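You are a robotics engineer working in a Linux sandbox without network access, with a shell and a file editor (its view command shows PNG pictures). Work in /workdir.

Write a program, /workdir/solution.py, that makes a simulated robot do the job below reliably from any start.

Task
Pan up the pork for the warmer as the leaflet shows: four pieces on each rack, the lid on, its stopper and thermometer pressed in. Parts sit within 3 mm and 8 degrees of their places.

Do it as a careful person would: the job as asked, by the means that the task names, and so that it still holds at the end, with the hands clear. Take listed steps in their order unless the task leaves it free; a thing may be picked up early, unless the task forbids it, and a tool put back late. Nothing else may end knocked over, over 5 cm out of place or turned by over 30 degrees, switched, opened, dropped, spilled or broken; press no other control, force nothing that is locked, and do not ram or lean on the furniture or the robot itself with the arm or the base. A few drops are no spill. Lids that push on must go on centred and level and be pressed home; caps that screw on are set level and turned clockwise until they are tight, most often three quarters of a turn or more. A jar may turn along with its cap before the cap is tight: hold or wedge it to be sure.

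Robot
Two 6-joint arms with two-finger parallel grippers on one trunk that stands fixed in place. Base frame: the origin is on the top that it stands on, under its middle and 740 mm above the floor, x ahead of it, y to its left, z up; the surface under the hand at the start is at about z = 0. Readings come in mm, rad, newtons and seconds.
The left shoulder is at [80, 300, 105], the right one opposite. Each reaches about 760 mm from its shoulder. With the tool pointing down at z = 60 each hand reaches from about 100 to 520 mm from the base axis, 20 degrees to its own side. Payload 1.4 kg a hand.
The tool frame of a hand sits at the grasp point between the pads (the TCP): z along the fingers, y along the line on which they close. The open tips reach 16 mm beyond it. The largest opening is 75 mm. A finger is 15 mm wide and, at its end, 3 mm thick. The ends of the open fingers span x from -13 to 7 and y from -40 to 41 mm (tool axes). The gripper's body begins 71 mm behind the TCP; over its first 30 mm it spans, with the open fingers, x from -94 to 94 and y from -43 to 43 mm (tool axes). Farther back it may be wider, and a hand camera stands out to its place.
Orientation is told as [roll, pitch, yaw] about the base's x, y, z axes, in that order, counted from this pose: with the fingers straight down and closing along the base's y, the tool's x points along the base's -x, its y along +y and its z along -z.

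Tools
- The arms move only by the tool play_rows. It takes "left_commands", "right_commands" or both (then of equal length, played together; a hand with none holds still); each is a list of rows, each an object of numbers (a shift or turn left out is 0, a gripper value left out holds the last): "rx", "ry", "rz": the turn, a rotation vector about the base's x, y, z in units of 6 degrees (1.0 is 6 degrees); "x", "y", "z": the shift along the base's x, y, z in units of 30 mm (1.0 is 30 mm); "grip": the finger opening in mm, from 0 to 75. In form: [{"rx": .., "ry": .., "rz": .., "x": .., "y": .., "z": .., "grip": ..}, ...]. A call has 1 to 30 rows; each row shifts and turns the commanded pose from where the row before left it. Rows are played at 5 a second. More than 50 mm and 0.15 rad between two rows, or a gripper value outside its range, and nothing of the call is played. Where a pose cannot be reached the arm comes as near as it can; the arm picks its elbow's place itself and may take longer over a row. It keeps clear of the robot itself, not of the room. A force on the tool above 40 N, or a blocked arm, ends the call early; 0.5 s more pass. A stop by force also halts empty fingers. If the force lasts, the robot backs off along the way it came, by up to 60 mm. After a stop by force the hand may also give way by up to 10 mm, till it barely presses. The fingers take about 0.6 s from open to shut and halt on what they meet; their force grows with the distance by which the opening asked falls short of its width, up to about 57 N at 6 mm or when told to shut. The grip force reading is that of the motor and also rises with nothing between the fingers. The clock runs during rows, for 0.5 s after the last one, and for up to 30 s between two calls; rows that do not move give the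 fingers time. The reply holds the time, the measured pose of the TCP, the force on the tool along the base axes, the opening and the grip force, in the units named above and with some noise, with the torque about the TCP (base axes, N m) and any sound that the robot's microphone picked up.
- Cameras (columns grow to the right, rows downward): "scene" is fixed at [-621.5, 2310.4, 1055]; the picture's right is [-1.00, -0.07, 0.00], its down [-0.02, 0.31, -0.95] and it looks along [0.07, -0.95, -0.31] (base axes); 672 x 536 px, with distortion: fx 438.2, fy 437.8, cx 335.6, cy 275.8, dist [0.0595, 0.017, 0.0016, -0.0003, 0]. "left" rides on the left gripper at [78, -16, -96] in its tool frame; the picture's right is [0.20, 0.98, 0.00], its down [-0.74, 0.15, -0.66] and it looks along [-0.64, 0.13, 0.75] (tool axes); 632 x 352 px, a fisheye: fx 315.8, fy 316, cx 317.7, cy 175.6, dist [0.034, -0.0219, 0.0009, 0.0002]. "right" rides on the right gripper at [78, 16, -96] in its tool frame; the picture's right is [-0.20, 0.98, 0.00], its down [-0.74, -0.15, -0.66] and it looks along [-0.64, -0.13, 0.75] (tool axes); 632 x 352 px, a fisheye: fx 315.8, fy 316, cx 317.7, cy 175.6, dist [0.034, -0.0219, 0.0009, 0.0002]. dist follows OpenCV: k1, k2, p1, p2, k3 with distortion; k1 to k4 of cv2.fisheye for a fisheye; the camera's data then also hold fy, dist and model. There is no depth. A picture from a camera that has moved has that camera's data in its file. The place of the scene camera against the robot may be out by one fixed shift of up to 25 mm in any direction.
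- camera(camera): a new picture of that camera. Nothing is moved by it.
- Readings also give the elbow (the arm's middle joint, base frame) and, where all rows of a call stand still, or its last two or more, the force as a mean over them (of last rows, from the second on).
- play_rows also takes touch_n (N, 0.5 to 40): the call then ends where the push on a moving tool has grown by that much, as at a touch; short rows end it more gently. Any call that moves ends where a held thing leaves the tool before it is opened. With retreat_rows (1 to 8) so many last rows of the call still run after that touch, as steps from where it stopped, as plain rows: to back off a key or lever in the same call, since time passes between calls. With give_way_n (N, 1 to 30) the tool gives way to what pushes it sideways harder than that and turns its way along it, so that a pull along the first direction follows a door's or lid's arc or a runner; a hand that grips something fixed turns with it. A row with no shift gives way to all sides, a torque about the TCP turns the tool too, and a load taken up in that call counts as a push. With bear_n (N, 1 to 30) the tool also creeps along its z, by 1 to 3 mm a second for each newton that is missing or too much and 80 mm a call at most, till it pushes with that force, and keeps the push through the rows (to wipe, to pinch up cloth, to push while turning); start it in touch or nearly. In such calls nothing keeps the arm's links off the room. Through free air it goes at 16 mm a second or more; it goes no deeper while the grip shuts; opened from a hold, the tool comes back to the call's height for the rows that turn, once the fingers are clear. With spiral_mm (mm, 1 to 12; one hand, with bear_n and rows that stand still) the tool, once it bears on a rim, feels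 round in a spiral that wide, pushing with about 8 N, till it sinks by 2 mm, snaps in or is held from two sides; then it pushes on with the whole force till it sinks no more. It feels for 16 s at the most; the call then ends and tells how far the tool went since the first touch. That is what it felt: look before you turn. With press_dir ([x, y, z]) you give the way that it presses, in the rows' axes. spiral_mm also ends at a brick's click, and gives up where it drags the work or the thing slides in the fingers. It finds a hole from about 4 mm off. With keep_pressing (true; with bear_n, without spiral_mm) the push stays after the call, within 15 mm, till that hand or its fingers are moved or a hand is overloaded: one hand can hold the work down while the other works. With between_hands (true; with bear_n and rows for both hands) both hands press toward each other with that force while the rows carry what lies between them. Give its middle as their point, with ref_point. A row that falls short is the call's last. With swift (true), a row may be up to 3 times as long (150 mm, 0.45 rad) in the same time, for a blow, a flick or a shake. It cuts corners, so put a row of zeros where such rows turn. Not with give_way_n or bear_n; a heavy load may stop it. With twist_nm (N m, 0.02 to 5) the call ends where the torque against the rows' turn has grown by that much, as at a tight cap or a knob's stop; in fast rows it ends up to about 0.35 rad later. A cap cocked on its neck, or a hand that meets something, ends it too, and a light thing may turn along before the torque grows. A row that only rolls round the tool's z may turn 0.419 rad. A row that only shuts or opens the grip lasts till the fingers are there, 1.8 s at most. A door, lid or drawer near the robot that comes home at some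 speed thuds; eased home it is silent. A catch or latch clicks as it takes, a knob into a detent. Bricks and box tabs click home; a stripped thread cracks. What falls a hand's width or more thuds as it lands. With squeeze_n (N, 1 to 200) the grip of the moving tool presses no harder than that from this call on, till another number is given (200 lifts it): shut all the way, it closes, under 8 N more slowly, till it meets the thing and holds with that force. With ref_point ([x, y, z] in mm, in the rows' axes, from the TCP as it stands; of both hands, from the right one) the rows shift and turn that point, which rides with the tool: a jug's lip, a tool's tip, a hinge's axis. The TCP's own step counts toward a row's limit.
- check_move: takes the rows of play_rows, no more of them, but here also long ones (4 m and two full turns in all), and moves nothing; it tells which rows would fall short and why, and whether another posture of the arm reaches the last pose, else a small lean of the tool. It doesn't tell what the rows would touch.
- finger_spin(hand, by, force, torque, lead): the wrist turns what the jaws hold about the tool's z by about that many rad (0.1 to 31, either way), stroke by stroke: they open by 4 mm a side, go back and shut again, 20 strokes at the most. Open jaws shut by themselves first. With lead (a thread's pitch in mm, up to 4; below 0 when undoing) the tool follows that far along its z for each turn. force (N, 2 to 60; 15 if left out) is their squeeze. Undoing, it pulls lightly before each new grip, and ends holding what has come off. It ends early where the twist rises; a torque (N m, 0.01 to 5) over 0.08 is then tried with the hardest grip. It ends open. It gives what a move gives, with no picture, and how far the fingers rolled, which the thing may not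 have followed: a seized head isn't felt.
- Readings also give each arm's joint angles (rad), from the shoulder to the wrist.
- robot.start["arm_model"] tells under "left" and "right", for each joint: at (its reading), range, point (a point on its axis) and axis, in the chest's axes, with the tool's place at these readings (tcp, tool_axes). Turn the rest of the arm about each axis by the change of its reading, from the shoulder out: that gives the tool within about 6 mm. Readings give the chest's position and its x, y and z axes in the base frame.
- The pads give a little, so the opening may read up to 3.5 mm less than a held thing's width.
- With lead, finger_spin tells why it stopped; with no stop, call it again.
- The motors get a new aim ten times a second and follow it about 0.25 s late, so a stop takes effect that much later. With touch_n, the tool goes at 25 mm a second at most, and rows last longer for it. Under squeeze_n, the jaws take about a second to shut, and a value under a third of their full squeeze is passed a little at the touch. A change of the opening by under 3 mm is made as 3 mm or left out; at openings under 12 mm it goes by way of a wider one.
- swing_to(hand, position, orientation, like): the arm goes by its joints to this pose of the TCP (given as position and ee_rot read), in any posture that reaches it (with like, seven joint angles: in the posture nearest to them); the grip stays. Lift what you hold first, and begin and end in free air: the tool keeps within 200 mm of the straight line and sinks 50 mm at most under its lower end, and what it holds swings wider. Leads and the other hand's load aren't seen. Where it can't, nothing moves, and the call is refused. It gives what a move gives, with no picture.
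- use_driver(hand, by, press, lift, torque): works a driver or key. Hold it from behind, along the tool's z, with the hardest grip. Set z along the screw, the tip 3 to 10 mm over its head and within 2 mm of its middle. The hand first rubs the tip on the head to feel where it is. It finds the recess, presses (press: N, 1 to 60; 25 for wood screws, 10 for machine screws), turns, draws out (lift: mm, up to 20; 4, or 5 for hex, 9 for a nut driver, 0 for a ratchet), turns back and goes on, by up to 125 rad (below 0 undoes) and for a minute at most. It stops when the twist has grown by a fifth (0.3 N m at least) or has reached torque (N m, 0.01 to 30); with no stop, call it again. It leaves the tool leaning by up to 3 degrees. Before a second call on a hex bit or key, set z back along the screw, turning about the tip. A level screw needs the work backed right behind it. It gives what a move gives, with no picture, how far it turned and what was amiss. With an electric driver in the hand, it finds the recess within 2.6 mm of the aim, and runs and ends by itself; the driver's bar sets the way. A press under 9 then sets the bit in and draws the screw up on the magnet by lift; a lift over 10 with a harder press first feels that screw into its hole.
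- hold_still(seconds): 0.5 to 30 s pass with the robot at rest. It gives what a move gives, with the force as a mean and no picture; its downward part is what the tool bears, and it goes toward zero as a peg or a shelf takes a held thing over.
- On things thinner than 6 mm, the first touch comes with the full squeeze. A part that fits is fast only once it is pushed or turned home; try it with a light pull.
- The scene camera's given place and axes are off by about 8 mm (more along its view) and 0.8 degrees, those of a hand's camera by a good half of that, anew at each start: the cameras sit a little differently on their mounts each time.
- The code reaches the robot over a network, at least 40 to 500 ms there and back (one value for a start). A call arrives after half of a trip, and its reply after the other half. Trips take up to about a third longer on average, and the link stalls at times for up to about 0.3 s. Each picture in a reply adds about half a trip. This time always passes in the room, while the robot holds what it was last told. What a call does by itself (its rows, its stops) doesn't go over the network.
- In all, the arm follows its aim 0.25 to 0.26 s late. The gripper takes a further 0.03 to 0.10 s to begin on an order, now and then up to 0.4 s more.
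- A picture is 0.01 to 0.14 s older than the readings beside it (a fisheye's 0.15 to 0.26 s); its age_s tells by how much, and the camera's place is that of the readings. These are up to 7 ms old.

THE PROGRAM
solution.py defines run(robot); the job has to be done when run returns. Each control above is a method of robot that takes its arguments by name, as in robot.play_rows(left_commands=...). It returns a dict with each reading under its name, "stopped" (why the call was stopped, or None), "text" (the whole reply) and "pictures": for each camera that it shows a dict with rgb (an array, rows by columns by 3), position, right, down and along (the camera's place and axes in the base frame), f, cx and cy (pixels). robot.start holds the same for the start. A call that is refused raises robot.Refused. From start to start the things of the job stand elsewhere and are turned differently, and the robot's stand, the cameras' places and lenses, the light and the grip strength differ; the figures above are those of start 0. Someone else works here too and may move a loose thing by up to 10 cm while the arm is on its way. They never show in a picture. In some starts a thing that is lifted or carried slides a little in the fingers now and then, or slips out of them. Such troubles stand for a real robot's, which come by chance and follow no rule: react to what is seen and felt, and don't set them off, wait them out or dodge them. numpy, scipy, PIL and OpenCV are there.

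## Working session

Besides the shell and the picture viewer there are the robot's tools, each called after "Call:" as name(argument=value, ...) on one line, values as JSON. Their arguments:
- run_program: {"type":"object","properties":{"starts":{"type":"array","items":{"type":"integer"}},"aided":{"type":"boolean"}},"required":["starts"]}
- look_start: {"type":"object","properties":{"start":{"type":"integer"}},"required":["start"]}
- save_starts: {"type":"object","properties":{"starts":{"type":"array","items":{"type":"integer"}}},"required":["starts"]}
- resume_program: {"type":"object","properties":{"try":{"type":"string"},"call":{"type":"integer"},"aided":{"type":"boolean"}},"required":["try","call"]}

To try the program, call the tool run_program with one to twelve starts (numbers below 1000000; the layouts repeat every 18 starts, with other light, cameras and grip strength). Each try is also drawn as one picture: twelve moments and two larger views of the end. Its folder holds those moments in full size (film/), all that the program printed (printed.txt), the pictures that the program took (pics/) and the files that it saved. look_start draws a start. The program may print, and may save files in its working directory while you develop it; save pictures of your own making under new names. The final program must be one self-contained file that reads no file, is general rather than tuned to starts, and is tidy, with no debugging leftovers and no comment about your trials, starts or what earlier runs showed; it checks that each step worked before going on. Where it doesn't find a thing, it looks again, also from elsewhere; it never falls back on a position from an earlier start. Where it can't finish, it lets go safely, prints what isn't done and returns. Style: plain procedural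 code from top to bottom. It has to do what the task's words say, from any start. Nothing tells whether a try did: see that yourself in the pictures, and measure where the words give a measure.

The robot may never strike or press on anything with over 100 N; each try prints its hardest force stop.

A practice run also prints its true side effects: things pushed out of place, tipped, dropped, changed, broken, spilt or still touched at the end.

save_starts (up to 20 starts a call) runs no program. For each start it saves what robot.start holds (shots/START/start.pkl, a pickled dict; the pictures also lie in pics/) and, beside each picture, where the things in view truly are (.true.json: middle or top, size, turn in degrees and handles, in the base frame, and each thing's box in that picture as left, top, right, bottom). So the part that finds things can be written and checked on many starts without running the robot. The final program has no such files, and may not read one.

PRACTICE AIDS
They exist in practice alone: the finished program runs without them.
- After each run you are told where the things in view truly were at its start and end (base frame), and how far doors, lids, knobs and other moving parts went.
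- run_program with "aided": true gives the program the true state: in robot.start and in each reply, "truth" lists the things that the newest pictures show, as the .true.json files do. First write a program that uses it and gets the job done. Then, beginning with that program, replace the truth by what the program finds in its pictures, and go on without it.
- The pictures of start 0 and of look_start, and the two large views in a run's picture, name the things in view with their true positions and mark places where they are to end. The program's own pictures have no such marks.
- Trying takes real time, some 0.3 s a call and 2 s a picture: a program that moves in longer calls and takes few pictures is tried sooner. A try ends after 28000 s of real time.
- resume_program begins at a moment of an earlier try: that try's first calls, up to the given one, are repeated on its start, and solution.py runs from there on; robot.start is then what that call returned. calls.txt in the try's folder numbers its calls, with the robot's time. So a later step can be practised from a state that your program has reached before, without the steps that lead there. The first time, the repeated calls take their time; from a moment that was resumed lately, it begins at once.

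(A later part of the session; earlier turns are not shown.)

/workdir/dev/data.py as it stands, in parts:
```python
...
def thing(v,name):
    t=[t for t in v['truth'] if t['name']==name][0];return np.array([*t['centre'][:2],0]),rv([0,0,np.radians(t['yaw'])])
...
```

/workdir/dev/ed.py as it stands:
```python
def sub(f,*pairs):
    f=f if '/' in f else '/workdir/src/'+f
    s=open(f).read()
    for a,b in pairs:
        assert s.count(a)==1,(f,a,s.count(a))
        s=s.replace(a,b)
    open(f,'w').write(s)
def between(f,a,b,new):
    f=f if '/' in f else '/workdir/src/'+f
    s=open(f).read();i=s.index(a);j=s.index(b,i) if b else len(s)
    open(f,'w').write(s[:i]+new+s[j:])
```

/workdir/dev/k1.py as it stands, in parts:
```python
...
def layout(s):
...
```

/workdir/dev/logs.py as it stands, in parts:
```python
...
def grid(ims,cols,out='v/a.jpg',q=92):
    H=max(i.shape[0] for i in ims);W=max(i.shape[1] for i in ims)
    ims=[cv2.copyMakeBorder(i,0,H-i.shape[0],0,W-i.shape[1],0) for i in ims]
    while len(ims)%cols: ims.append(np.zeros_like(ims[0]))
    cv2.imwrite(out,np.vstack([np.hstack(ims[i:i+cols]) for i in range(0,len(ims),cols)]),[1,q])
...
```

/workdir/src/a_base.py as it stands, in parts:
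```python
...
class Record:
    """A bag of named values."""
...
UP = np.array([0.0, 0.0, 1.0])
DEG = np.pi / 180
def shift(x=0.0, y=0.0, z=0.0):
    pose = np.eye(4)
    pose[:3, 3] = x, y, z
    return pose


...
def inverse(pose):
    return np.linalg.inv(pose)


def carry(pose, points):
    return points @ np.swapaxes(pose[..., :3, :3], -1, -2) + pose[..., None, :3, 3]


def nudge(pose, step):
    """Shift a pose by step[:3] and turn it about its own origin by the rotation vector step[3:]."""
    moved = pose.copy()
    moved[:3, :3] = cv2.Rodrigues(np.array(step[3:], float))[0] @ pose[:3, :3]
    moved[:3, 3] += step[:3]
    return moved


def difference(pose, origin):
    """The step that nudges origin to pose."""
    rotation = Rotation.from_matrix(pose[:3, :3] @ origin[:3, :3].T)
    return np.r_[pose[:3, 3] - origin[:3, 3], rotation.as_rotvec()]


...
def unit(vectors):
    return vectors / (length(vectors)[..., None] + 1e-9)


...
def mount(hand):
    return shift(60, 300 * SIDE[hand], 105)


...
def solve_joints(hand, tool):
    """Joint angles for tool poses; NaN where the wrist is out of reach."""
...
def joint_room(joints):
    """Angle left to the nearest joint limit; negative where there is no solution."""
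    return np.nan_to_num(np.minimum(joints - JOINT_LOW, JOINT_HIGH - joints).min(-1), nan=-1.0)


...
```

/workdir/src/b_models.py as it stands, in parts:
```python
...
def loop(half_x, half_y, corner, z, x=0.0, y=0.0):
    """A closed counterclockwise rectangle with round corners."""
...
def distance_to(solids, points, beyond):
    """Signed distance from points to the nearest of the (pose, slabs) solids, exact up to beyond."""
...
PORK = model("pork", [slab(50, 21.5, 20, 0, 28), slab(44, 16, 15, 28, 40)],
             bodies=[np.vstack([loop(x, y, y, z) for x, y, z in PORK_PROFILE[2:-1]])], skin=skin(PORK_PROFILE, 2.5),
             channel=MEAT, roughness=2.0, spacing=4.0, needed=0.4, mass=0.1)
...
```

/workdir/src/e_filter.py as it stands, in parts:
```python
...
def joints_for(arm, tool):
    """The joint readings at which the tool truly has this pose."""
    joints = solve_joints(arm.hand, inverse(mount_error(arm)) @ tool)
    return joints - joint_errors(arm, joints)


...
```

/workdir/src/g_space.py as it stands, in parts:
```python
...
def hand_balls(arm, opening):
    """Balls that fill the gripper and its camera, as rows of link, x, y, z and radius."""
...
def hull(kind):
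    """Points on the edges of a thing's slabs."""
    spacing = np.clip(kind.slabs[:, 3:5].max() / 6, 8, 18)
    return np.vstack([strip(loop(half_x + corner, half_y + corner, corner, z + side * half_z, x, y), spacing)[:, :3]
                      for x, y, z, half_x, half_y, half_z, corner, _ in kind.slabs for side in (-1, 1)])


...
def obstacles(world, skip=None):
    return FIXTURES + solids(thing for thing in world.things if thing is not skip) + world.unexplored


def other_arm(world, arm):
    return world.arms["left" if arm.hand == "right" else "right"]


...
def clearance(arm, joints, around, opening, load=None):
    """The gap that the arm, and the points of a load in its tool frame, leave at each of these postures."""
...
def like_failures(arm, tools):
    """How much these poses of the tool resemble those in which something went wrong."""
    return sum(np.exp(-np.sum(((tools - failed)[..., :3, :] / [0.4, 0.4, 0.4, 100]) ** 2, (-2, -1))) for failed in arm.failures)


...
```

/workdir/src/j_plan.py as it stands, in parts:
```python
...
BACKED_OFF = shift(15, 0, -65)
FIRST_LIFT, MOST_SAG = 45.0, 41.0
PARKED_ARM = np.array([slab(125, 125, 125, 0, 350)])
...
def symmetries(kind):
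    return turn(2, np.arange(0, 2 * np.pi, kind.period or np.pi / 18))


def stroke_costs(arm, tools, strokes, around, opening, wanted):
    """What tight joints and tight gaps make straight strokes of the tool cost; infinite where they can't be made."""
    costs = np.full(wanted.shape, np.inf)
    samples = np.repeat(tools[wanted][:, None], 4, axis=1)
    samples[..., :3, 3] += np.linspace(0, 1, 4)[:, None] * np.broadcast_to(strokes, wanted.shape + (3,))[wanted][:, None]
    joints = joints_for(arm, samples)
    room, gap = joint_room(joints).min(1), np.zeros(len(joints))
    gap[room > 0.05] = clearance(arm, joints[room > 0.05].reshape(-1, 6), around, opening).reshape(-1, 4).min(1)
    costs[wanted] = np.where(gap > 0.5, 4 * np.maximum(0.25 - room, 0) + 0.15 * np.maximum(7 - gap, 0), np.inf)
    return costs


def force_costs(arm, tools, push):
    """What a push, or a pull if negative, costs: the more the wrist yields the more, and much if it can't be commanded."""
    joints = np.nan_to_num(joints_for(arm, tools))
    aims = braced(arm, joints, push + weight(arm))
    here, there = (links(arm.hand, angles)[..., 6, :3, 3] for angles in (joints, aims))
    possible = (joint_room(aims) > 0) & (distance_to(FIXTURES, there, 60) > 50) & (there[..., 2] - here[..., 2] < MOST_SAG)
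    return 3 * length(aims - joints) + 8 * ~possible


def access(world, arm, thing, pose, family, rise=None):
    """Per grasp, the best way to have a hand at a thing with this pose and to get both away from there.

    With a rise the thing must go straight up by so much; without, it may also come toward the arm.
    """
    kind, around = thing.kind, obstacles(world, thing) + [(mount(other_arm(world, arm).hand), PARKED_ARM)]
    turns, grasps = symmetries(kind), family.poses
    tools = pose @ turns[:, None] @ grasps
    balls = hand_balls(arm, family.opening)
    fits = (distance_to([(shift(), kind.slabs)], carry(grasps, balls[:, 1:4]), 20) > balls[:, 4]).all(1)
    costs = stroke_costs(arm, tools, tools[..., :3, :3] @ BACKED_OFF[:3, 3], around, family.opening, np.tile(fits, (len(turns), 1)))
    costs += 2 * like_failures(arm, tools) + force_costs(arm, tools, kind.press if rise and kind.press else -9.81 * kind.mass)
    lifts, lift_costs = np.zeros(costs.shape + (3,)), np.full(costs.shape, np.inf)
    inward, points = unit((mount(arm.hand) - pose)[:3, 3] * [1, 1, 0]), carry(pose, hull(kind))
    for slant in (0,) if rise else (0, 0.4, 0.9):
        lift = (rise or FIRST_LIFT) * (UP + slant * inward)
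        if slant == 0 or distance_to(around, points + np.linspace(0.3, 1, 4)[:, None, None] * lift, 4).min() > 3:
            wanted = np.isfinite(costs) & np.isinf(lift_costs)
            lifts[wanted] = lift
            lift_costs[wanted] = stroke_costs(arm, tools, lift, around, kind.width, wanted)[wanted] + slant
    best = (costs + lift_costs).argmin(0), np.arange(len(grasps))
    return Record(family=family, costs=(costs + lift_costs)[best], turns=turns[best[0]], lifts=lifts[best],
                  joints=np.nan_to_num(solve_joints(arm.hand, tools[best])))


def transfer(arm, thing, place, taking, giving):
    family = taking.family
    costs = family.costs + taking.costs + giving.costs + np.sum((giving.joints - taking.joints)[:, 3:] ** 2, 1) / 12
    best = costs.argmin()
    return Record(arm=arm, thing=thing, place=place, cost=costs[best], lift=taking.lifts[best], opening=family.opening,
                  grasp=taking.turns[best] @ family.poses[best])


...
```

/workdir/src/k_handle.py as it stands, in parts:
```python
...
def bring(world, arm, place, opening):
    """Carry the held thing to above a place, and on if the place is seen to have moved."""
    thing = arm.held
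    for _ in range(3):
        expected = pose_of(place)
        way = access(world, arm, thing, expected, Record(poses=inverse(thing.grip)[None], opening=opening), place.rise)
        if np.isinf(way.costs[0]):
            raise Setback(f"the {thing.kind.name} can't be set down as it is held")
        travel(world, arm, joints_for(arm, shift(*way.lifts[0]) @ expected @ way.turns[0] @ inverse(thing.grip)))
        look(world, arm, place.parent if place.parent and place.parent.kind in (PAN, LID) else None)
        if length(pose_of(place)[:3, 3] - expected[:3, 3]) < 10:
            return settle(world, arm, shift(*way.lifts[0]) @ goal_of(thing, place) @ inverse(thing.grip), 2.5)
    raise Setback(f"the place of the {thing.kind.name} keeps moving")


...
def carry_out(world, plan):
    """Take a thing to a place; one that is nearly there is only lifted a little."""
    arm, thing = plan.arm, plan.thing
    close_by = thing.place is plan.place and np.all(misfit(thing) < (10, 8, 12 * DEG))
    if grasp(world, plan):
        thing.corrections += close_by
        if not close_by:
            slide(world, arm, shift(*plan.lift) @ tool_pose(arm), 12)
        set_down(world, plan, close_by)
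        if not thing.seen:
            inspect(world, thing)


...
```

```bash
cd /workdir; cat dev/shim.py; cat dev/mk.sh; cat dev/k1.py; cat dev/ed.py; cat dev/layouts.py | head -40; ls dev runs shots | head -150 | tr '\n' ' '
```

```text
# ---- development shim
import pickle as _pk, time as _tm, io as _io, os as _os, traceback as _tb
_RESUME = None
_MODE = None
_CAP = 1500
_KINDS = {k.name: k for k in WANTED}
_NAME = {'pan': 'small roaster pan', 'low rack': 'low pan rack', 'tall rack': 'tall pan rack', 'lid': 'domed pan lid', 'grate': 'cooling grate', 'pork': 'pork piece', 'stopper': 'vent stopper', 'thermometer': 'pan thermometer', 'leaflet': 'leaflet'}
class _P(_pk.Pickler):
    def persistent_id(s, o):
        if o is Record: return 'Record'
        if isinstance(o, _Proxy): return 'robot'
        if isinstance(o, Record) and hasattr(o, 'slabs'): return o.name
def _dumps(w):
    b = _io.BytesIO(); _P(b).dump(w); return b.getvalue()
def _loads(b, robot=None):
    u = _pk.Unpickler(_io.BytesIO(b)); u.persistent_load = lambda k: Record if k == 'Record' else robot if k == 'robot' else _KINDS[k]; return u.load()
_D = Record(world=None, robot=None, out=None, clock=0)
def _say(*a):
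    if _D.out: print(f'[{_D.robot.n} {_D.clock:.0f}s]', *a, file=_D.out, flush=True)
class _Proxy:
    def __init__(s, robot):
        s._r = robot; s.start = robot.start; s.Refused = robot.Refused; s.n = 0; s.truth = []; s.all = []
        s.f = open('log.pkl', 'wb'); s._put('start', {}, robot.start)
    def _put(s, name, args, r):
        d = {k: v for k, v in r.items() if k != 'pictures'}
        d['pictures'] = {h: {k: v for k, v in p.items() if k != 'rgb'} for h, p in r.get('pictures', {}).items()}
        if name == 'camera' and _D.world is not None and hasattr(_D.world, 'table'): d['world'] = _dumps(_D.world)
        if name == 'camera': s.truth = r.get('truth', []); s.all = s.truth + s.all
        _D.clock = r.get('clock', _D.clock); s.last = d
        _pk.dump((s.n, name, args, d), s.f); s.f.flush()
    def __getattr__(s, name):
        def call(**k):
            s.n += 1
            if _D.clock > _CAP: _say('CAP'); _print('dev cap'); raise SystemExit
            try: r = getattr(s._r, name)(**k)
            except s.Refused as e:
                _say('REFUSED', name, e); raise
            s._put(name, k, r)
            if r.get('stopped') or 'out of reach' in r.get('text', '') or 'heard' in r.get('text', ''): _say('  TEXT', r.get('stopped'), '|', [l for l in r['text'].split('\n') if not l.startswith(('left_', 'right_', 'chest', 'clock', 'left joints', 'right joints', 'stopped'))], [r[h + '_wrist_force'] for h in SIDE if h + '_commands' in k])
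            return r
        return call
def _true(w, t, pool=None):
    c = middle(t.kind, w.gauge @ t.pose)
    us = [u for u in (pool or _D.robot.truth) if u['name'] == _NAME.get(t.kind.name)]
    return min(us, key=lambda u: length(c - u['centre'])) if us else None
def _err(w, t, pool=None):
    u = _true(w, t, pool)
    if u is None: return 'no truth'
    p = w.gauge @ t.pose; e = middle(t.kind, p) - u['centre']; dy = ((heading(p) / DEG - u['yaw'] + 90) % 180 - 90) * (t.kind.period > 0)
    return f"err {(turn(2, -heading(p))[:3, :3] @ e).round(1)} yaw {dy:.1f} tilt {np.arccos(min(p[2, 2], 1)) / DEG:.0f}/{u['tilt']}"
def _true_misfit(w, t):
    u, v = _true(w, t), _true(w, t.place.parent, _D.robot.all)
    if u is None or v is None: return ''
    y = heading(w.gauge @ t.place.parent.pose); y += ((v['yaw'] * DEG - y + np.pi / 2) % np.pi - np.pi / 2) * (abs((v['yaw'] * DEG - y + np.pi / 2) % np.pi - np.pi / 2) > .7 * DEG)
    rel = turn(2, -y)[:3, :3] @ (np.array(u['centre']) - v['centre'])
    return f"TRUE off {(rel[:2] - t.place.offset[:2, 3]).round(1)} z {u['foot_top_z']} yaw {(u['yaw'] - (y + heading(t.place.offset)) / DEG + 90) % 180 - 90:.0f} tilt {u['tilt']}"
def _wrap(name):
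    def deco(f):
        g = globals()[name]; globals()[name] = lambda *a, **k: f(g, *a, **k)
    return deco
@_wrap('new_world')
def _(g, robot):
    _D.world = g(robot); _D.world.gauge = np.eye(4)
    if _RESUME:
        f = open(_RESUME[0] + '/log.pkl', 'rb')
        while True:
            n, name, a, d = _pk.load(f)
            if n > _RESUME[1]: break
            if 'world' in d: b = d['world']
            if n == _RESUME[1]: break
        _D.world = _loads(b, robot)
        if 'left_position' in robot.start: note(_D.world, robot.start)
    return _D.world
@_wrap('steps_of_the_leaflet')
def _(g, w):
    new = g(w)
    if hasattr(w, 'steps'):
        for a, b in zip(sum(w.steps, []), sum(new, [])): vars(a).update(vars(b))
    else: w.steps = new
    return w.steps
@_wrap('survey')
def _(g, w):
    if _RESUME: return
    g(w); A, B = [], []
    for t in w.things:
        if t.pose is not None and t.kind in (PAN, GRATE, LOW_RACK, TALL_RACK, LID) and _true(w, t, _D.robot.all): A.append(t.pose[:2, 3]); B.append(_true(w, t, _D.robot.all)['centre'][:2])
    if len(A) > 2:
        A = np.array(A); B = np.array(B); a = A - A.mean(0); b = B - B.mean(0)
        w.gauge = shift(*B.mean(0)) @ turn(2, np.arctan2((a[:, 0] * b[:, 1] - a[:, 1] * b[:, 0]).sum(), (a * b).sum())) @ shift(*-A.mean(0))
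    _say('SURVEY cpu %.0f' % _tm.process_time(), [t.kind.name for t in missing(w)])
    for t in w.things:
        if t.pose is not None: _say('   ', t.kind.name, t.pose[:3, 3].round(), round(heading(t.pose) / DEG), _err(w, t, _D.robot.all))
@_wrap('choose_transfer')
def _(g, w, things, places):
    p = g(w, things, places); T = p.thing.pose @ p.grasp
    _say('PLAN', p.arm.hand, p.thing.kind.name, w.things.index(p.thing), p.thing.pose[:3, 3].round(), '->', pose_of(p.place)[:3, 3].round(), '' if p.place.parent else 'RELAY', 'cost %.1f lean %.0f tilt %.0f' % (p.cost, np.arccos(-T[2, 2]) / DEG, np.arcsin(T[2, 1]) / DEG), 'cpu %.0f' % _tm.process_time())
    return p
_fits = []
@_wrap('examine')
def _(g, w, v, t, *a):
    f = g(w, v, t, *a); _fits.append((t, f)); return f
@_wrap('refit_grip')
def _(g, w, v, t):
    before = t.grip; r = g(w, v, t); d = difference(t.grip, before); _say('  held', r, d[:3].round(1), (d[3:] / DEG).round(1), _err(w, t)); return r
@_wrap('track_grip')
def _(g, v, t):
    r = g(v, t); d = difference(t.grip @ inverse(t.first_grip), np.eye(4)); _say('  track', r, '%.2f' % t.match, d[[0, 2]].round(1), round(d[4] / DEG), _err(_D.world, t)); return r
@_wrap('note_mottle')
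def _(g, w, arm, t):
    r = g(w, arm, t); _say('  mottle', r, len(t.marks), _err(w, t)); return r
@_wrap('press')
def _(g, w, arm, *a):
    t = arm.held; p = t.pose; n = _D.robot.n; r = g(w, arm, *a); _say('PRESS', r, 'calls', _D.robot.n - n, 'from z %.1f' % p[2, 3], 'moved', (t.pose - p)[:3, 3].round(1)); return r
@_wrap('follow')
def _(g, w, v, t):
    b = t.pose; r = g(w, v, t); _say('  FOLLOW', t.kind.name, w.things.index(t), r, (t.pose - b)[:3, 3].round(1), _err(w, t)); return r
@_wrap('look')
def _(g, w, arm, wanted=None):
    _fits.clear(); v = g(w, arm, wanted)
    _say('  look', ' '.join(f"{t.kind.name[:3]}{'' if f.good else '!'}:{f.share:.1f}/{f.score:.2f}/{f.surprise:.0f}" for t, f in _fits if f.share > .15), '|', wanted and f'{wanted.kind.name} {wanted.seen} {_err(w, wanted)}')
    return v
@_wrap('settle')
def _(g, w, arm, tool, *a):
    e0 = difference(tool_pose(arm), tool); n = _D.robot.n; r = g(w, arm, tool, *a); e = difference(tool_pose(arm), tool)
    _say('  settle', _D.robot.n - n, '' if r else 'BLOCKED', e0[:3].round(1), e[:3].round(1), '%.1f deg' % (length(e[3:]) / DEG), _D.robot.last.get(arm.hand + '_wrist_force')); return r
@_wrap('grip')
def _(g, w, arm, *a):
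    g(w, arm, *a); _say('  grip', a, arm.opening, _D.robot.last[arm.hand + '_grip_force'])
@_wrap('release')
def _(g, w, arm, *a):
    t = arm.held; g(w, arm, *a)
    if t.place: _say('PLACED', t.kind.name, (misfit(t) / [1, 1, DEG]).round(1), _true_misfit(w, t))
@_wrap('inspect')
def _(g, w, t):
    b = _err(w, t, _D.robot.all[:0]); g(w, t)
    if t.pose is not None: _say('INSPECT', t.kind.name, w.things.index(t), b, '=>', _err(w, t), *(((misfit(t) / [1, 1, DEG]).round(1), _true_misfit(w, t)) if t.place else ()))
@_wrap('measure_pork')
def _(g, w, v, t):
    r = g(w, v, t); _say('  MEASURE', r, (inverse(t.pose) @ v.camera)[:3, 3].round()); return r
@_wrap('assemble')
def _(g, w):
    if _MODE == 'lid':
        for places in steps_of_the_leaflet(w)[4:]:
            if not fill(w, places): break
        return []
    return g(w)
@_wrap('recover')
def _(g, *a):
    _say('RECOVER', _tb.format_exc().strip().split('\n')[-1]); return g(*a)
@_wrap('best_twin')
def _(g, v, k, p, h):
    r = g(v, k, p, h)
    if _D.world and hasattr(_D.world, 'table') and not np.allclose(r[0], np.eye(4)): _say('  TWIN', k.name, r[0][:2, 3], round(r[1].score, 2))
    return r
_print = print
def print(*a, **k):
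    if not k: _say('PRINT', *a)
    if k or not a[0].startswith('setback'): _print(*a, **k)
_run = run
def run(robot):
    np.set_printoptions(precision=2, suppress=True, linewidth=200)
    t = _tm.time(); _D.robot = _Proxy(robot); _D.out = open('dev.txt', 'w')
    try: _run(_D.robot)
    except SystemExit: pass
    except BaseException: _say(_tb.format_exc()); raise
    _say('END real %.0f s, cpu %.0f s' % (_tm.time() - t, _tm.process_time()))
#!/bin/bash
# [MODE=x] mk.sh [run call] : development build;  mk.sh final : clean build
cd /workdir
cat src/[a-y]_*.py > solution.py
[ "$1" = final ] && exit
cat dev/shim.py >> solution.py
[ -n "$1" ] && sed -i "s|^_RESUME = None|_RESUME = ('/workdir/runs/$1', $2)|" solution.py
[ -n "$CAP" ] && sed -i "s|^_CAP = .*|_CAP = $CAP|" solution.py
[ -n "$MODE" ] && sed -i "s|^_MODE = None|_MODE = '$MODE'|" solution.py
python3 -c "import solution"
# planning only, on true layouts
from t1 import *
import json,traceback
def layout(s):
    d=pickle.load(open(f'shots/{s}/start.pkl','rb'));w=new_world(Record(start=d));T=json.load(open(f'shots/{s}/pics/000_scene.true.json'))['things']
    if os.path.exists(f'runs/006_start{s}'):
        T2=truth(f'runs/006_start{s}')
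        if len(T2)>=len(T): T=T2
    for k in WANTED:
        t=add_thing(w,k)
        if k is HOLDER:
            if os.path.exists(f'/tmp/holder{s}.npy'): t.pose=np.load(f'/tmp/holder{s}.npy')
            continue
        u=[u for u in T if u['name']==NAME[k.name]]
        if not u: print('no',k.name);continue
        u=u[0];T.remove(u);h=(k.slabs[:,2]+k.slabs[:,5]).max()/2
        t.pose=shift(*u['centre'][:2],u['centre'][2]-h if k.name in SMALL else 0)@turn(2,u['yaw']*DEG)
    for a in w.arms.values(): a.joints=PARKED.copy()
    note_table(w)
    return w
def lean(T): return round(np.arccos(-T[2,2])/DEG)
def go(w,a,q,op):
    p=route(w,a,q,op);a.joints=q;return len(p)-2
def simulate(s):
    w=layout(s);t0=time.time();out=[]
    for places in steps_of_the_leaflet(w):
        k=places[0].kind
        for _ in range(14):
            todo=[p for p in places if not any(t.place is p for t in w.things)]
            if not todo: break
            things=[t for t in w.things if t.kind is k and t.place is None and t.pose is not None]
            if not things: break
            try:
                p=choose_transfer(w,things,todo);a=p.arm;t=p.thing;o=other_arm(w,a);go(w,o,PARKED,75);T=t.pose@p.grasp
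                v1=go(w,a,joints_for(a,T@BACKED_OFF),p.opening);a.held=t;t.grip=inverse(p.grasp);a.joints=joints_for(a,shift(*p.lift)@T);a.opening=k.width
                g=access(w,a,t,pose_of(p.place),Record(poses=p.grasp[None],opening=p.opening),p.place.rise);P=pose_of(p.place)@g.turns[0];T2=P@p.grasp
                v2=go(w,a,joints_for(a,shift(*g.lifts[0])@T2),0);a.held=None;t.pose=P;a.joints=joints_for(a,T2@BACKED_OFF);a.opening=p.opening
                if p.place.parent: t.place=p.place
                out.append(f"{k.name[:2]}{'' if p.place.parent else '*'}{a.hand[0].upper()}{lean(T)}/{round(np.arcsin(p.grasp[2,1])/DEG)}({p.cost:.1f}){'v'*v1}{'w'*v2}")
            except Setback as e:
                out.append(f'FAIL {k.name}: {e} {a.held is not None} {a.joints}')
                for a in w.arms.values(): a.held=None;a.joints=PARKED.copy()
                things[0].place=todo[0];things[0].pose=pose_of(todo[0])
    print(s,round(time.time()-t0),' '.join(out),flush=True)
if __name__=='__main__':
    for s in sys.argv[1:]: simulate(s)
def sub(f,*pairs):
    f=f if '/' in f else '/workdir/src/'+f
    s=open(f).read()
    for a,b in pairs:
        assert s.count(a)==1,(f,a,s.count(a))
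        s=s.replace(a,b)
    open(f,'w').write(s)
def between(f,a,b,new):
    f=f if '/' in f else '/workdir/src/'+f
    s=open(f).read();i=s.index(a);j=s.index(b,i) if b else len(s)
    open(f,'w').write(s[:i]+new+s[j:])
import json,glob,numpy as np,cv2,pickle
ims=[]
for s in range(18):
    T={}
    th=json.load(open(f'shots/{s}/pics/000_scene.true.json'))['things']
    d=pickle.load(open(f'shots/{s}/start.pkl','rb'))
    im=np.full((420,700,3),255,np.uint8)
    def P(x,y): return (int(350-y*0.4),int(350-x*0.4))
    for t in th:
        c=t['centre'];a=np.radians(t['yaw']);u=np.array([np.cos(a),np.sin(a)]);v=np.array([-u[1],u[0]])
        pts=[np.array(c[:2])+i*u*t['size'][0]/2+j*v*t['size'][1]/2 for i,j in[(1,1),(1,-1),(-1,-1),(-1,1)]]
        col={'pork piece':(0,0,200),'small roaster pan':(0,0,0),'low pan rack':(0,160,0),'tall pan rack':(200,160,0),'domed pan lid':(200,0,200),'vent stopper':(0,0,255),'pan thermometer':(255,0,0),'cooling grate':(0,160,200),'leaflet':(128,128,128)}.get(t['name'],(0,255,255))
        cv2.polylines(im,[np.array([P(*p) for p in pts])],True,col,2)
        cv2.line(im,P(*c[:2]),P(*(np.array(c[:2])+u*t['size'][0]/2)),col,1)
        if t['name']!='pork piece' or t['tilt']: print(s,t['name'],t['centre'],t['size'],t['yaw'],t['tilt'],t['foot_top_z'])
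    for y in(300,-300): cv2.circle(im,P(60,y),20,(0,0,0),-1); cv2.circle(im,P(60,y),int(500*.4),(200,200,200),1)
    cv2.putText(im,str(s),(10,30),0,1,(0,0,0),2)
    print(s,d['left_position'],d['right_position'],d['pictures']['scene']['position'],d['pictures']['scene']['along'],d['chest position'])
    cv2.rectangle(im,(0,0),(699,419),(0,0,0),1)
    ims.append(im)
for k in range(2):
    cv2.imwrite(f'v/lay{k}.png',np.vstack([np.hstack(ims[9*k+3*r:9*k+3*r+3]) for r in range(3)]))
dev: b1.py b2.py ba.pkl ba.py c1.py cal_start11.pkl cal_start4.pkl cam.py cv1.py data.py e1.py e2.py e3.py e4.py ed.py f1.py f2.py f3.py f4.py fr1.py fr2.py fr3.py fr4.py g1.py g2.py g3.py g4.py g5.py geo.py h.py items.py k1.py k2.py k3.py k4.py k5.py k6.py kin.py layouts.py lcal.pkl lcal.py lcal2.pkl lcal2.py leaf.py lfit.py lfit2.py lib.py logs.py m.py mk.sh mont.py mount.py moves.py o1.py p1.py p2.py p3.py p4.py p5.py q1.py q2.py q3.py q4.py q5.py q6.py q7.py q8.py r.py s1.py s2.py shim.py snap.py sv.py sv2.py t.py t1.py t10.py t2.py t3.py t4.py t5.py t6.py t7.py t8.py t9.py th1.py th2.py tr1.py u1.py u2.py u3.py u4.py u5.py u6.py u7.py u8.py u9.py v.py w1.py w2.py w3.py w4.py w5.py w6.py w7.py w8.py ws.py xlib.py z.py  runs: 002_start4 003_start4 004_start11 004_start4 005_start4 006_start0 006_start1 006_start12 006_start14 006_start16 006_start17 006_start2 006_start3 006_start5 006_start6 006_start7 006_start9 007_start15 007_start4 007_start9 008_start13 008_start2 008_start4 008_start9 009_start0 009_start1 009_start10 009_start11 009_start13 009_start14 009_start15 009_start2 009_start3 009_start4 009_start5 009_start8 010_start0 010_start1 
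```

```bash
cd /workdir; cat v/k1a.txt v/k1b.txt | cut -c1-220 | head -80; cat dev/snap.py dev/v.py
```

```text
0 33 loL0/0(0.1)w poL0/0(0.6)w poL10/0(1.1)w poL20/0(1.9)w po*R10/0(4.1)w poL10/0(1.5) FAIL tall rack: no arm can bring the tall rack to its place False [-0.01 -0.45  2.25  1.35  1.75  1.52] po*R20/0(4.4)w poL10/0(1.8) p
1 13 loL0/0(0.1)w poL10/0(0.7)w poL10/0(0.8) poL40/0(2.4)v po*R10/0(3.7)w poL10/0(1.1)w taL24/0(0.5)w poR40/0(3.3) po*R10/0(3.3)v poL10/0(0.7)w po*R10/-10(5.1) poL10/0(0.7)w po*R45/0(6.4) poL10/0(1.1)w liL39/28(1.9)ww st
2 26 loL0/0(0.2)w poL0/0(0.7)w poL10/0(1.1) poL10/0(3.5)w FAIL pork: no arm can bring the pork to its place False [ 0.12 -0.06  2.01  1.37  1.55  0.13] taL16/0(1.9)w poL30/0(1.7) poL40/0(2.2) poL14/-10(3.8)v po*R10/0(4.2
3 10 loL8/0(0.1)w poL0/0(0.6)vw poL10/0(0.7)w poL20/0(1.6) poR40/0(2.4) taL24/0(0.7)w po*R10/0(3.2) poL10/0(0.7)w po*R10/0(3.2) poL10/0(0.7)w po*R0/0(3.8) poL10/0(1.1)w po*R20/0(3.8) poL10/0(1.2) liL28/28(0.8)ww stL20/0(
4 8 loL0/0(0.8)w poL10/0(0.7)w poL10/0(0.8)w poL10/0(1.3) poL20/0(1.9)w taL24/0(0.5)w poL40/0(1.9) po*R0/0(3.3) poL10/0(0.7)w poL14/10(3.6)vw po*R10/0(3.7) poL10/0(1.2) liL28/28(0.8)ww stL36/0(2.9) thR40/0(2.5)w
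5 12 loL0/0(0.1)w poL10/0(0.7)w poL10/0(0.8)w poL20/0(1.7)w poL20/0(2.2) taL24/0(0.5)w poL40/0(2.1) po*R10/0(3.4) poL10/0(0.7)w po*R14/-10(4.4) poL10/0(1.1)w po*L41/10(5.5)vw poL10/0(1.2)v liL28/28(0.8)ww stL36/0(2.9)w t
6 17 loL0/0(0.2)w poL0/0(0.8)w poL20/0(0.9) poL20/0(1.7) po*R10/0(3.9)w poL0/0(1.3)w taL24/0(0.5)w poL30/0(1.2) poR40/0(2.1)v po*R30/0(3.6)v poL10/0(0.8)w po*R20/0(4.2) poL10/0(1.3)w liL31/28(0.9)w st*R32/0(5.3)w stL20/0
7 29 loL8/0(0.1)w poL30/0(1.3) poL20/0(1.4) poR40/0(2.7)w poL14/10(3.4)w taL24/0(0.7)w poR40/0(3.1) po*R10/0(3.2)v poL10/0(0.7)vw po*R10/0(3.5)w poL10/0(0.7)w FAIL pork: no arm can bring the pork to its place False [ 0.0
8 20 loL0/0(0.1)w poL10/0(0.7)w poL10/0(1.4)w poL14/-10(3.1) po*R0/0(3.7)w poL10/0(1.1)w taL24/0(0.5)w po*R10/0(3.3)w poL10/0(0.7) po*R20/0(3.4) poL10/0(0.8)w po*R50/0(4.9) poL10/0(1.2) po*R0/0(5.7) poL10/0(1.2)w liL39/2
9 11 loL24/0(3.0)ww poR0/0(0.6)w poR10/0(0.9)w poR0/0(1.1)w poL20/0(1.8) taL16/0(0.9)w poR20/0(1.6) poR10/0(1.7)w poR20/0(2.7)w poR14/-10(4.9)w liL50/-14(1.8)w stL20/0(1.4)vw thR24/0(1.3)w
no pork
10 21 loL0/0(0.1)w poL30/0(1.2) poR20/0(1.3)w po*R0/0(3.3)w poL10/0(0.7) po*R0/0(6.2)w poL10/0(3.6)w taL16/0(0.5)w poR30/0(1.7) poR40/0(2.7)vw po*L45/0(6.4) poL20/0(0.9) liL44/14(2.7)w stR44/0(4.0)w thR32/0(1.7)vw
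11 11 loL16/0(2.0)w poR0/0(0.7)w poR0/0(1.0)w poR10/0(1.2) poR20/0(1.3)w ta*L16/0(5.3) taL16/0(2.2)w poR10/0(1.3) poR20/0(1.6)v po*R22/10(5.7)w poR10/0(1.6)w po*R20/0(8.7)vw poL10/0(2.0)w liR44/-35(1.5)w stR20/0(1.6)vw t
12 18 loL0/0(0.1)w poL0/0(0.7)w poL20/0(1.3) poL10/0(1.7)w poL14/-10(2.9) taL16/0(2.9)w poL40/0(2.1)v po*R10/0(3.4) poL10/0(0.8)w po*R20/0(3.4) poL10/0(0.8)w po*L40/0(4.4)v poL10/0(1.3)w liL35/-35(1.0)w st*R36/0(6.0)w st
13 19 loL8/0(1.0)ww poL10/0(0.8)w poL20/0(1.0)w poR20/0(1.3)w poL10/10(3.0)w taL16/0(0.3)w poR30/0(1.7)w poR40/0(2.3)vw po*R0/0(3.4)v poL20/0(0.9)w po*R0/0(3.8) poL10/0(1.3)w liL29/21(0.8)w stR48/0(4.3)w thR48/0(3.0)vw
14 22 loL0/0(0.1)w poL10/0(0.7)w poR20/0(1.4)w poL14/-10(3.1) poL10/0(3.7)w taL16/0(0.3)w poR30/0(2.5)v po*R10/0(3.4)v poL10/0(0.8)w po*R10/0(3.4) poL10/0(0.8)w po*R10/0(4.0) poL10/0(1.3)w liL31/28(0.9)ww st*R32/0(5.2)w 
15 8 loL0/0(0.1)w poL10/0(0.7)w poL0/0(0.8)w poL20/0(1.3) poL10/0(2.5)vw taL24/0(0.5)w poL30/0(1.4) poR40/0(2.8)w po*R10/0(3.2)vw poL10/0(0.7)vw po*R10/0(3.6) poL10/0(1.1)vw liL28/28(0.8)w stL28/0(2.1)w thL40/0(2.2)v
16 17 loL0/0(0.2)w poL10/0(0.7)w poL10/0(0.8) poL20/0(1.4) po*R0/0(3.7) poL10/0(1.1)w taL24/0(0.5)w poR40/0(3.3)w po*R10/0(3.3) poL10/0(0.8)w po*R10/0(3.4) poL10/0(0.8)w po*R10/0(4.1) poL10/0(1.2)w liL40/35(1.3) stR40/0(
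17 16 loL0/0(0.1)w poR10/0(0.7)w poR10/0(1.2)w poR10/0(3.2)w po*R10/0(4.2) poL10/0(1.1)w taL16/0(0.5)w poR10/0(2.0)w poR20/0(2.0)w po*R20/0(4.4)vw poL10/0(1.0)w po*R45/0(10.5)w poL20/0(1.4)w liL34/28(1.0)w stR28/0(2.0)w 
from lib import *
import io
_KINDS={k.name:k for k in WANTED}
NAME={'pan':'small roaster pan','low rack':'low pan rack','tall rack':'tall pan rack','lid':'domed pan lid','grate':'cooling grate','pork':'pork piece','stopper':'vent stopper','thermometer':'pan thermometer','leaflet':'leaflet'}
def loads(b,robot=None):
    u=pickle.Unpickler(io.BytesIO(b));u.persistent_load=lambda k:Record if k=='Record' else robot if k=='robot' else _KINDS[k];return u.load()
_R={}
def snaps(run):
    if run not in _R:
        L=[e for e in entries('/workdir/runs/'+run) if e[1]=='camera' and e[2]['camera']!='scene'];files=pics('/workdir/runs/'+run)
        files=files[len(files)-len(L):]
        _R[run]={n:(a['camera'],d,f) for (n,_,a,d),f in zip(L,files) if 'world' in d}
    return _R[run]
def snap(run,n):
    """world as it was before the picture of call n, its arm, the picture and the truth"""
    h,d,f=snaps(run)[n];rgb=cv2.imread(f)[...,::-1].copy()
    w=loads(d['world'],Record(camera=lambda camera:{'pictures':{camera:{'rgb':rgb}}}));return w,w.arms[h],rgb,d.get('truth',[])
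def one(w,kind): return [t for t in w.things if t.kind is kind][0]
def true_of(w,t,T):
    us=[u for u in T if u['name']==NAME.get(t.kind.name)];c=middle(t.kind,w.gauge@t.pose)
    return min(us,key=lambda u:length(c-u['centre'])) if us else None
def label(im,s): cv2.putText(im,str(s),(5,im.shape[0]-8),0,.7,(0,255,255),2);return im
if __name__=='__main__':
    import sys
    kinds=[_KINDS[k.replace('_',' ')] for k in sys.argv[1].split(',')];ims=[]
    for a in sys.argv[2:]:
        if 'start' in a: run=a;continue
        w,arm,rgb,T=snap(run,int(a));v=look(w,arm);aim(w,v);sets=[]
        for t in w.things:
            if t.kind in kinds and t.pose is not None:
                f=fit(v,t.kind,t.pose,np.diag([.3,.3,.3,.002,.002,.002])**2,blinds(w,t))
                if hasattr(f,'edges'): sets.append((f.edges,f.found))
        ims.append(label(show(rgb,sets,v.camera,1.5),a))
    grid(ims,2)
import sys; sys.path.insert(0,'dev')
from snap import *
ims=[];sc=1
for a in sys.argv[1:]:
    if 'start' in a: run=a;continue
    if a[0]=='x': sc=float(a[1:]);continue
    im=cv2.imread(snaps(run)[int(a)][2]);im=cv2.resize((255*(im/255)**.65).astype(np.uint8),None,fx=sc,fy=sc,interpolation=cv2.INTER_CUBIC);ims.append(label(im,run[-2:]+':'+a))
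grid(ims,int(1900//ims[0].shape[1]))
```

```bash
cd /workdir; cat > /tmp/e.py <<'EOF'
import sys; sys.path.insert(0,'dev')
from ed import *
between('j_plan.py','def stroke_costs','def force_costs','''def stroke_costs(arm, strokes, around, opening, wanted):
    """What tight joints and tight gaps make strokes of four tool poses cost; infinite where they can't be made."""
    costs = np.full(wanted.shape, np.inf)
    joints = joints_for(arm, strokes[wanted])
    room, gap = joint_room(joints).min(1), np.zeros(len(joints))
    gap[room > 0.05] = clearance(arm, joints[room > 0.05].reshape(-1, 6), around, opening).reshape(-1, 4).min(1)
    costs[wanted] = np.where(gap > 0.5, 4 * np.maximum(0.25 - room, 0) + 0.15 * np.maximum(7 - gap, 0), np.inf)
    return costs


def stroke(pose, step):
    return np.array([nudge(pose, share * step) for share in np.linspace(0, 1, 4)])


''')
between('j_plan.py','def access','def transfer','''def access(world, arm, thing, pose, family, rise=None):
    """Per grasp, the best way to have a hand at a thing with this pose and to get both away from there.

    With a rise the thing must go straight up by so much; without, it may also come toward the arm.
    Where the wrist can't keep it level that high, it may tip a little on the way.
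    """
    kind, around = thing.kind, obstacles(world, thing) + [(mount(other_arm(world, arm).hand), PARKED_ARM)]
    turns, grasps = symmetries(kind), family.poses
    tools = pose @ turns[:, None] @ grasps
    balls = hand_balls(arm, family.opening)
    fits = (distance_to([(shift(), kind.slabs)], carry(grasps, balls[:, 1:4]), 20) > balls[:, 4]).all(1)
    backing = tools[:, :, None] @ stroke(shift(), difference(BACKED_OFF, shift()))
    costs = stroke_costs(arm, backing, around, family.opening, np.tile(fits, (len(turns), 1)))
    costs += 2 * like_failures(arm, tools) + force_costs(arm, tools, kind.press if rise and kind.press else -9.81 * kind.mass)
    lifts, lift_costs = np.zeros(costs.shape + (4, 4)), np.full(costs.shape, np.inf)
    inward, points = unit((mount(arm.hand) - pose)[:3, 3] * [1, 1, 0]), hull(kind)
    for slant, tip in [(0, 0), (0, 7), (0, 12)] if rise else [(0, 0), (0.4, 0), (0.9, 0)]:
        poses = stroke(pose, np.r_[(rise or FIRST_LIFT) * (UP * (1 + tip / 60) + slant * inward), tip * DEG * np.cross(UP, inward)])
        if slant == 0 or distance_to(around, carry(poses[1:], points), 4).min() > 3:
            wanted, lift = np.isfinite(costs) & np.isinf(lift_costs), poses @ inverse(pose)
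            lifts[wanted] = lift[-1]
            lift_costs[wanted] = stroke_costs(arm, lift @ tools[:, :, None], around, kind.width, wanted)[wanted] + slant + tip / 4
    best = (costs + lift_costs).argmin(0), np.arange(len(grasps))
    return Record(family=family, costs=(costs + lift_costs)[best], turns=turns[best[0]], lifts=lifts[best],
                  joints=np.nan_to_num(solve_joints(arm.hand, tools[best])))


''')
sub('k_handle.py',("shift(*way.lifts[0]) @ expected","way.lifts[0] @ expected"),("shift(*way.lifts[0]) @ goal_of","way.lifts[0] @ goal_of"),("shift(*plan.lift) @","plan.lift @"))
sub('dev/k1.py',("shift(*p.lift)@T","p.lift@T"),("shift(*g.lifts[0])@T2","g.lifts[0]@T2"))
EOF
python3 /tmp/e.py; dev/mk.sh; head -20 dev/lib.py; head -30 dev/t1.py | cut -c1-200; OMP_NUM_THREADS=1 python3 dev/k1.py 0 | cut -c1-700
```

```text
import glob as _g
for _f in sorted(_g.glob('/workdir/src/[a-y]_*.py')): exec(compile(open(_f).read(),_f,'exec'))
from logs import *
def show(rgb,sets,camera,sc=2,gamma=.6):
    im=cv2.resize((255*(rgb[...,::-1]/255)**gamma).astype(np.uint8),None,fx=sc,fy=sc,interpolation=cv2.INTER_CUBIC)
    for P,good in sets:
        for u,g in zip(project(carry(inverse(camera),P[:,:3])),np.broadcast_to(good,len(P))):
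            cv2.circle(im,tuple(np.round(((u+.5)*sc-.5)*8).astype(int).tolist()),8,(0,255,0) if g>.4 else (255,0,255),-1,cv2.LINE_AA,3)
    return im
def grey(rgb): return cv2.GaussianBlur(np.log(rgb.astype(np.float32).mean(2)+12),(0,0),.7)
def bundle(items,build,G,sig,iters=(2.,1.5,1.,.8,.7),prior=None,verbose=True):
    """items: records with view,pose,spread,key; refine shape parameters G with a free pose per item"""
    keys=[k for k in G if sig.get(k,sig.get('*'))];G=dict(G);G0=dict(G);S=np.array([sig.get(k,sig.get('*')) for k in keys])
    for it in items: it.pose0=it.pose.copy()
    for width in iters:
        H=np.diag(1/S**2.);g=-np.array([G[k]-G0[k] for k in keys])/S**2.;back=[];sc=[];cache={}
        for it in items:
            if it.key not in cache:
                E0=build(G,it.key);D=[]
                for k in keys:
# offline survey test on logged runs
from lib import *
import lib,sys,time
NAME={'pan':'small roaster pan','low rack':'low pan rack','tall rack':'tall pan rack','lid':'domed pan lid','grate':'cooling grate','pork':'pork piece','stopper':'vent stopper','thermometer':'pan ther
def replay(run,upto=42):
    L=entries(run);S={v['n']:v for v in shots(run)}
    rob=Record(start=L[0][3]);w=new_world(rob);V=[]
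    for n,name,a,d in L[1:]:
        if len(V)==20: break
        if 'left_position' in d: note(w,d)
        if n in S:
            rob.camera=lambda camera:{'pictures':{camera:{'rgb':S[n]['rgb']}}};arm=w.arms[S[n]['hand']];v=take_view(w,arm);v.n=n;v.rgb=S[n]['rgb'];V.append(v)
            if arm.opening>70: f=find_camera_mount(arm,v);v.mount=(round(f.score,2),round(f.surprise))
    return w,V
def gauge(w,T):
    A=[];B=[]
    for t in w.things:
        if t.pose is not None and t.kind in(PAN,GRATE,LOW_RACK,TALL_RACK,LID): A.append(t.pose[:2,3]);B.append([u for u in T if u['name']==NAME[t.kind.name]][0]['centre'][:2])
    A=np.array(A);B=np.array(B);a=A-A.mean(0);b=B-B.mean(0);th=np.arctan2((a[:,0]*b[:,1]-a[:,1]*b[:,0]).sum(),(a*b).sum());return shift(*B.mean(0))@turn(2,th)@shift(*-A.mean(0))
ERR=[]
def compare(w,T,verbose=True):
    G=gauge(w,T);out=''
    for t in w.things:
        if t.pose is None: out+=f' MISSING {t.kind.name} |';continue
        if t.kind is HOLDER: continue
        p=G@t.pose;c=middle(t.kind,p);us=[u for u in T if u['name']==NAME[t.kind.name]]
        if not us: out+=f' notruth {t.kind.name} {c} |';continue
        u=min(us,key=lambda u:length(c-u['centre']));e=turn(2,-heading(p))[:3,:3]@(c-u['centre']);dy=((heading(p)/DEG-u['yaw']+90)%180-90)*(t.kind.period>0)
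        dt=np.arccos(min(p[2,2],1))/DEG-u['tilt']
        if t.kind is PORK and u['tilt']<3: ERR.append([*e,dy,dt])
0 30 loL0/0(0.1)w poL0/0(0.6)w poL10/0(1.1)w poL20/0(1.9)w po*R10/0(4.1)w poL10/0(1.5) taL16/0(5.3)w po*R20/0(4.4)w poL10/0(1.8) po*R0/0(4.6) poL10/0(1.9)w po*R10/0(5.8) poL10/-10(3.1) FAIL pork: no arm can bring the pork to its place False [-0.11  0.17  1.54  1.26  1.55  1.42] liL48/35(1.8)vw stL36/0(3.0) th*R24/0(9.9) thR56/0(6.1)vw
```

```bash
cd /workdir; cat > dev/k7.py <<'EOF'
from k1 import *
def draw(w,name):
    im=np.full((520,900,3),255,np.uint8)
    P=lambda p:(int(450-p[1]*.6),int(490-p[0]*.6))
    for i,t in enumerate(w.things):
        if t.pose is None: continue
        for x,y,z,a,b,c,r,_ in t.kind.slabs[:2]:
            pts=carry(t.pose,loop(a+r,b+r,r,0,x,y));cv2.polylines(im,[np.array([P(p) for p in pts])],True,(0,0,200) if t.kind is PORK else (0,0,0),1)
        cv2.putText(im,f'{t.kind.name[:2]}{i}',P(t.pose[:3,3]),0,.4,(200,0,0),1)
    for y in(300,-300): cv2.circle(im,P((60,y)),24,(0,0,0),-1); cv2.circle(im,P((60,y)),300,(200,200,200),1)
    cv2.circle(im,P((0,0)),33,(0,0,0),-1);cv2.line(im,P((768,700)),P((768,-700)),(0,0,0),1)
    cv2.putText(im,name,(10,30),0,1,(0,0,0),2);return im
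if __name__=='__main__':
    grid([draw(layout(s),s) for s in sys.argv[1:]],2)
EOF
OMP_NUM_THREADS=1 python3 dev/k7.py 0 2 3 7
```

```text
(no output)
```

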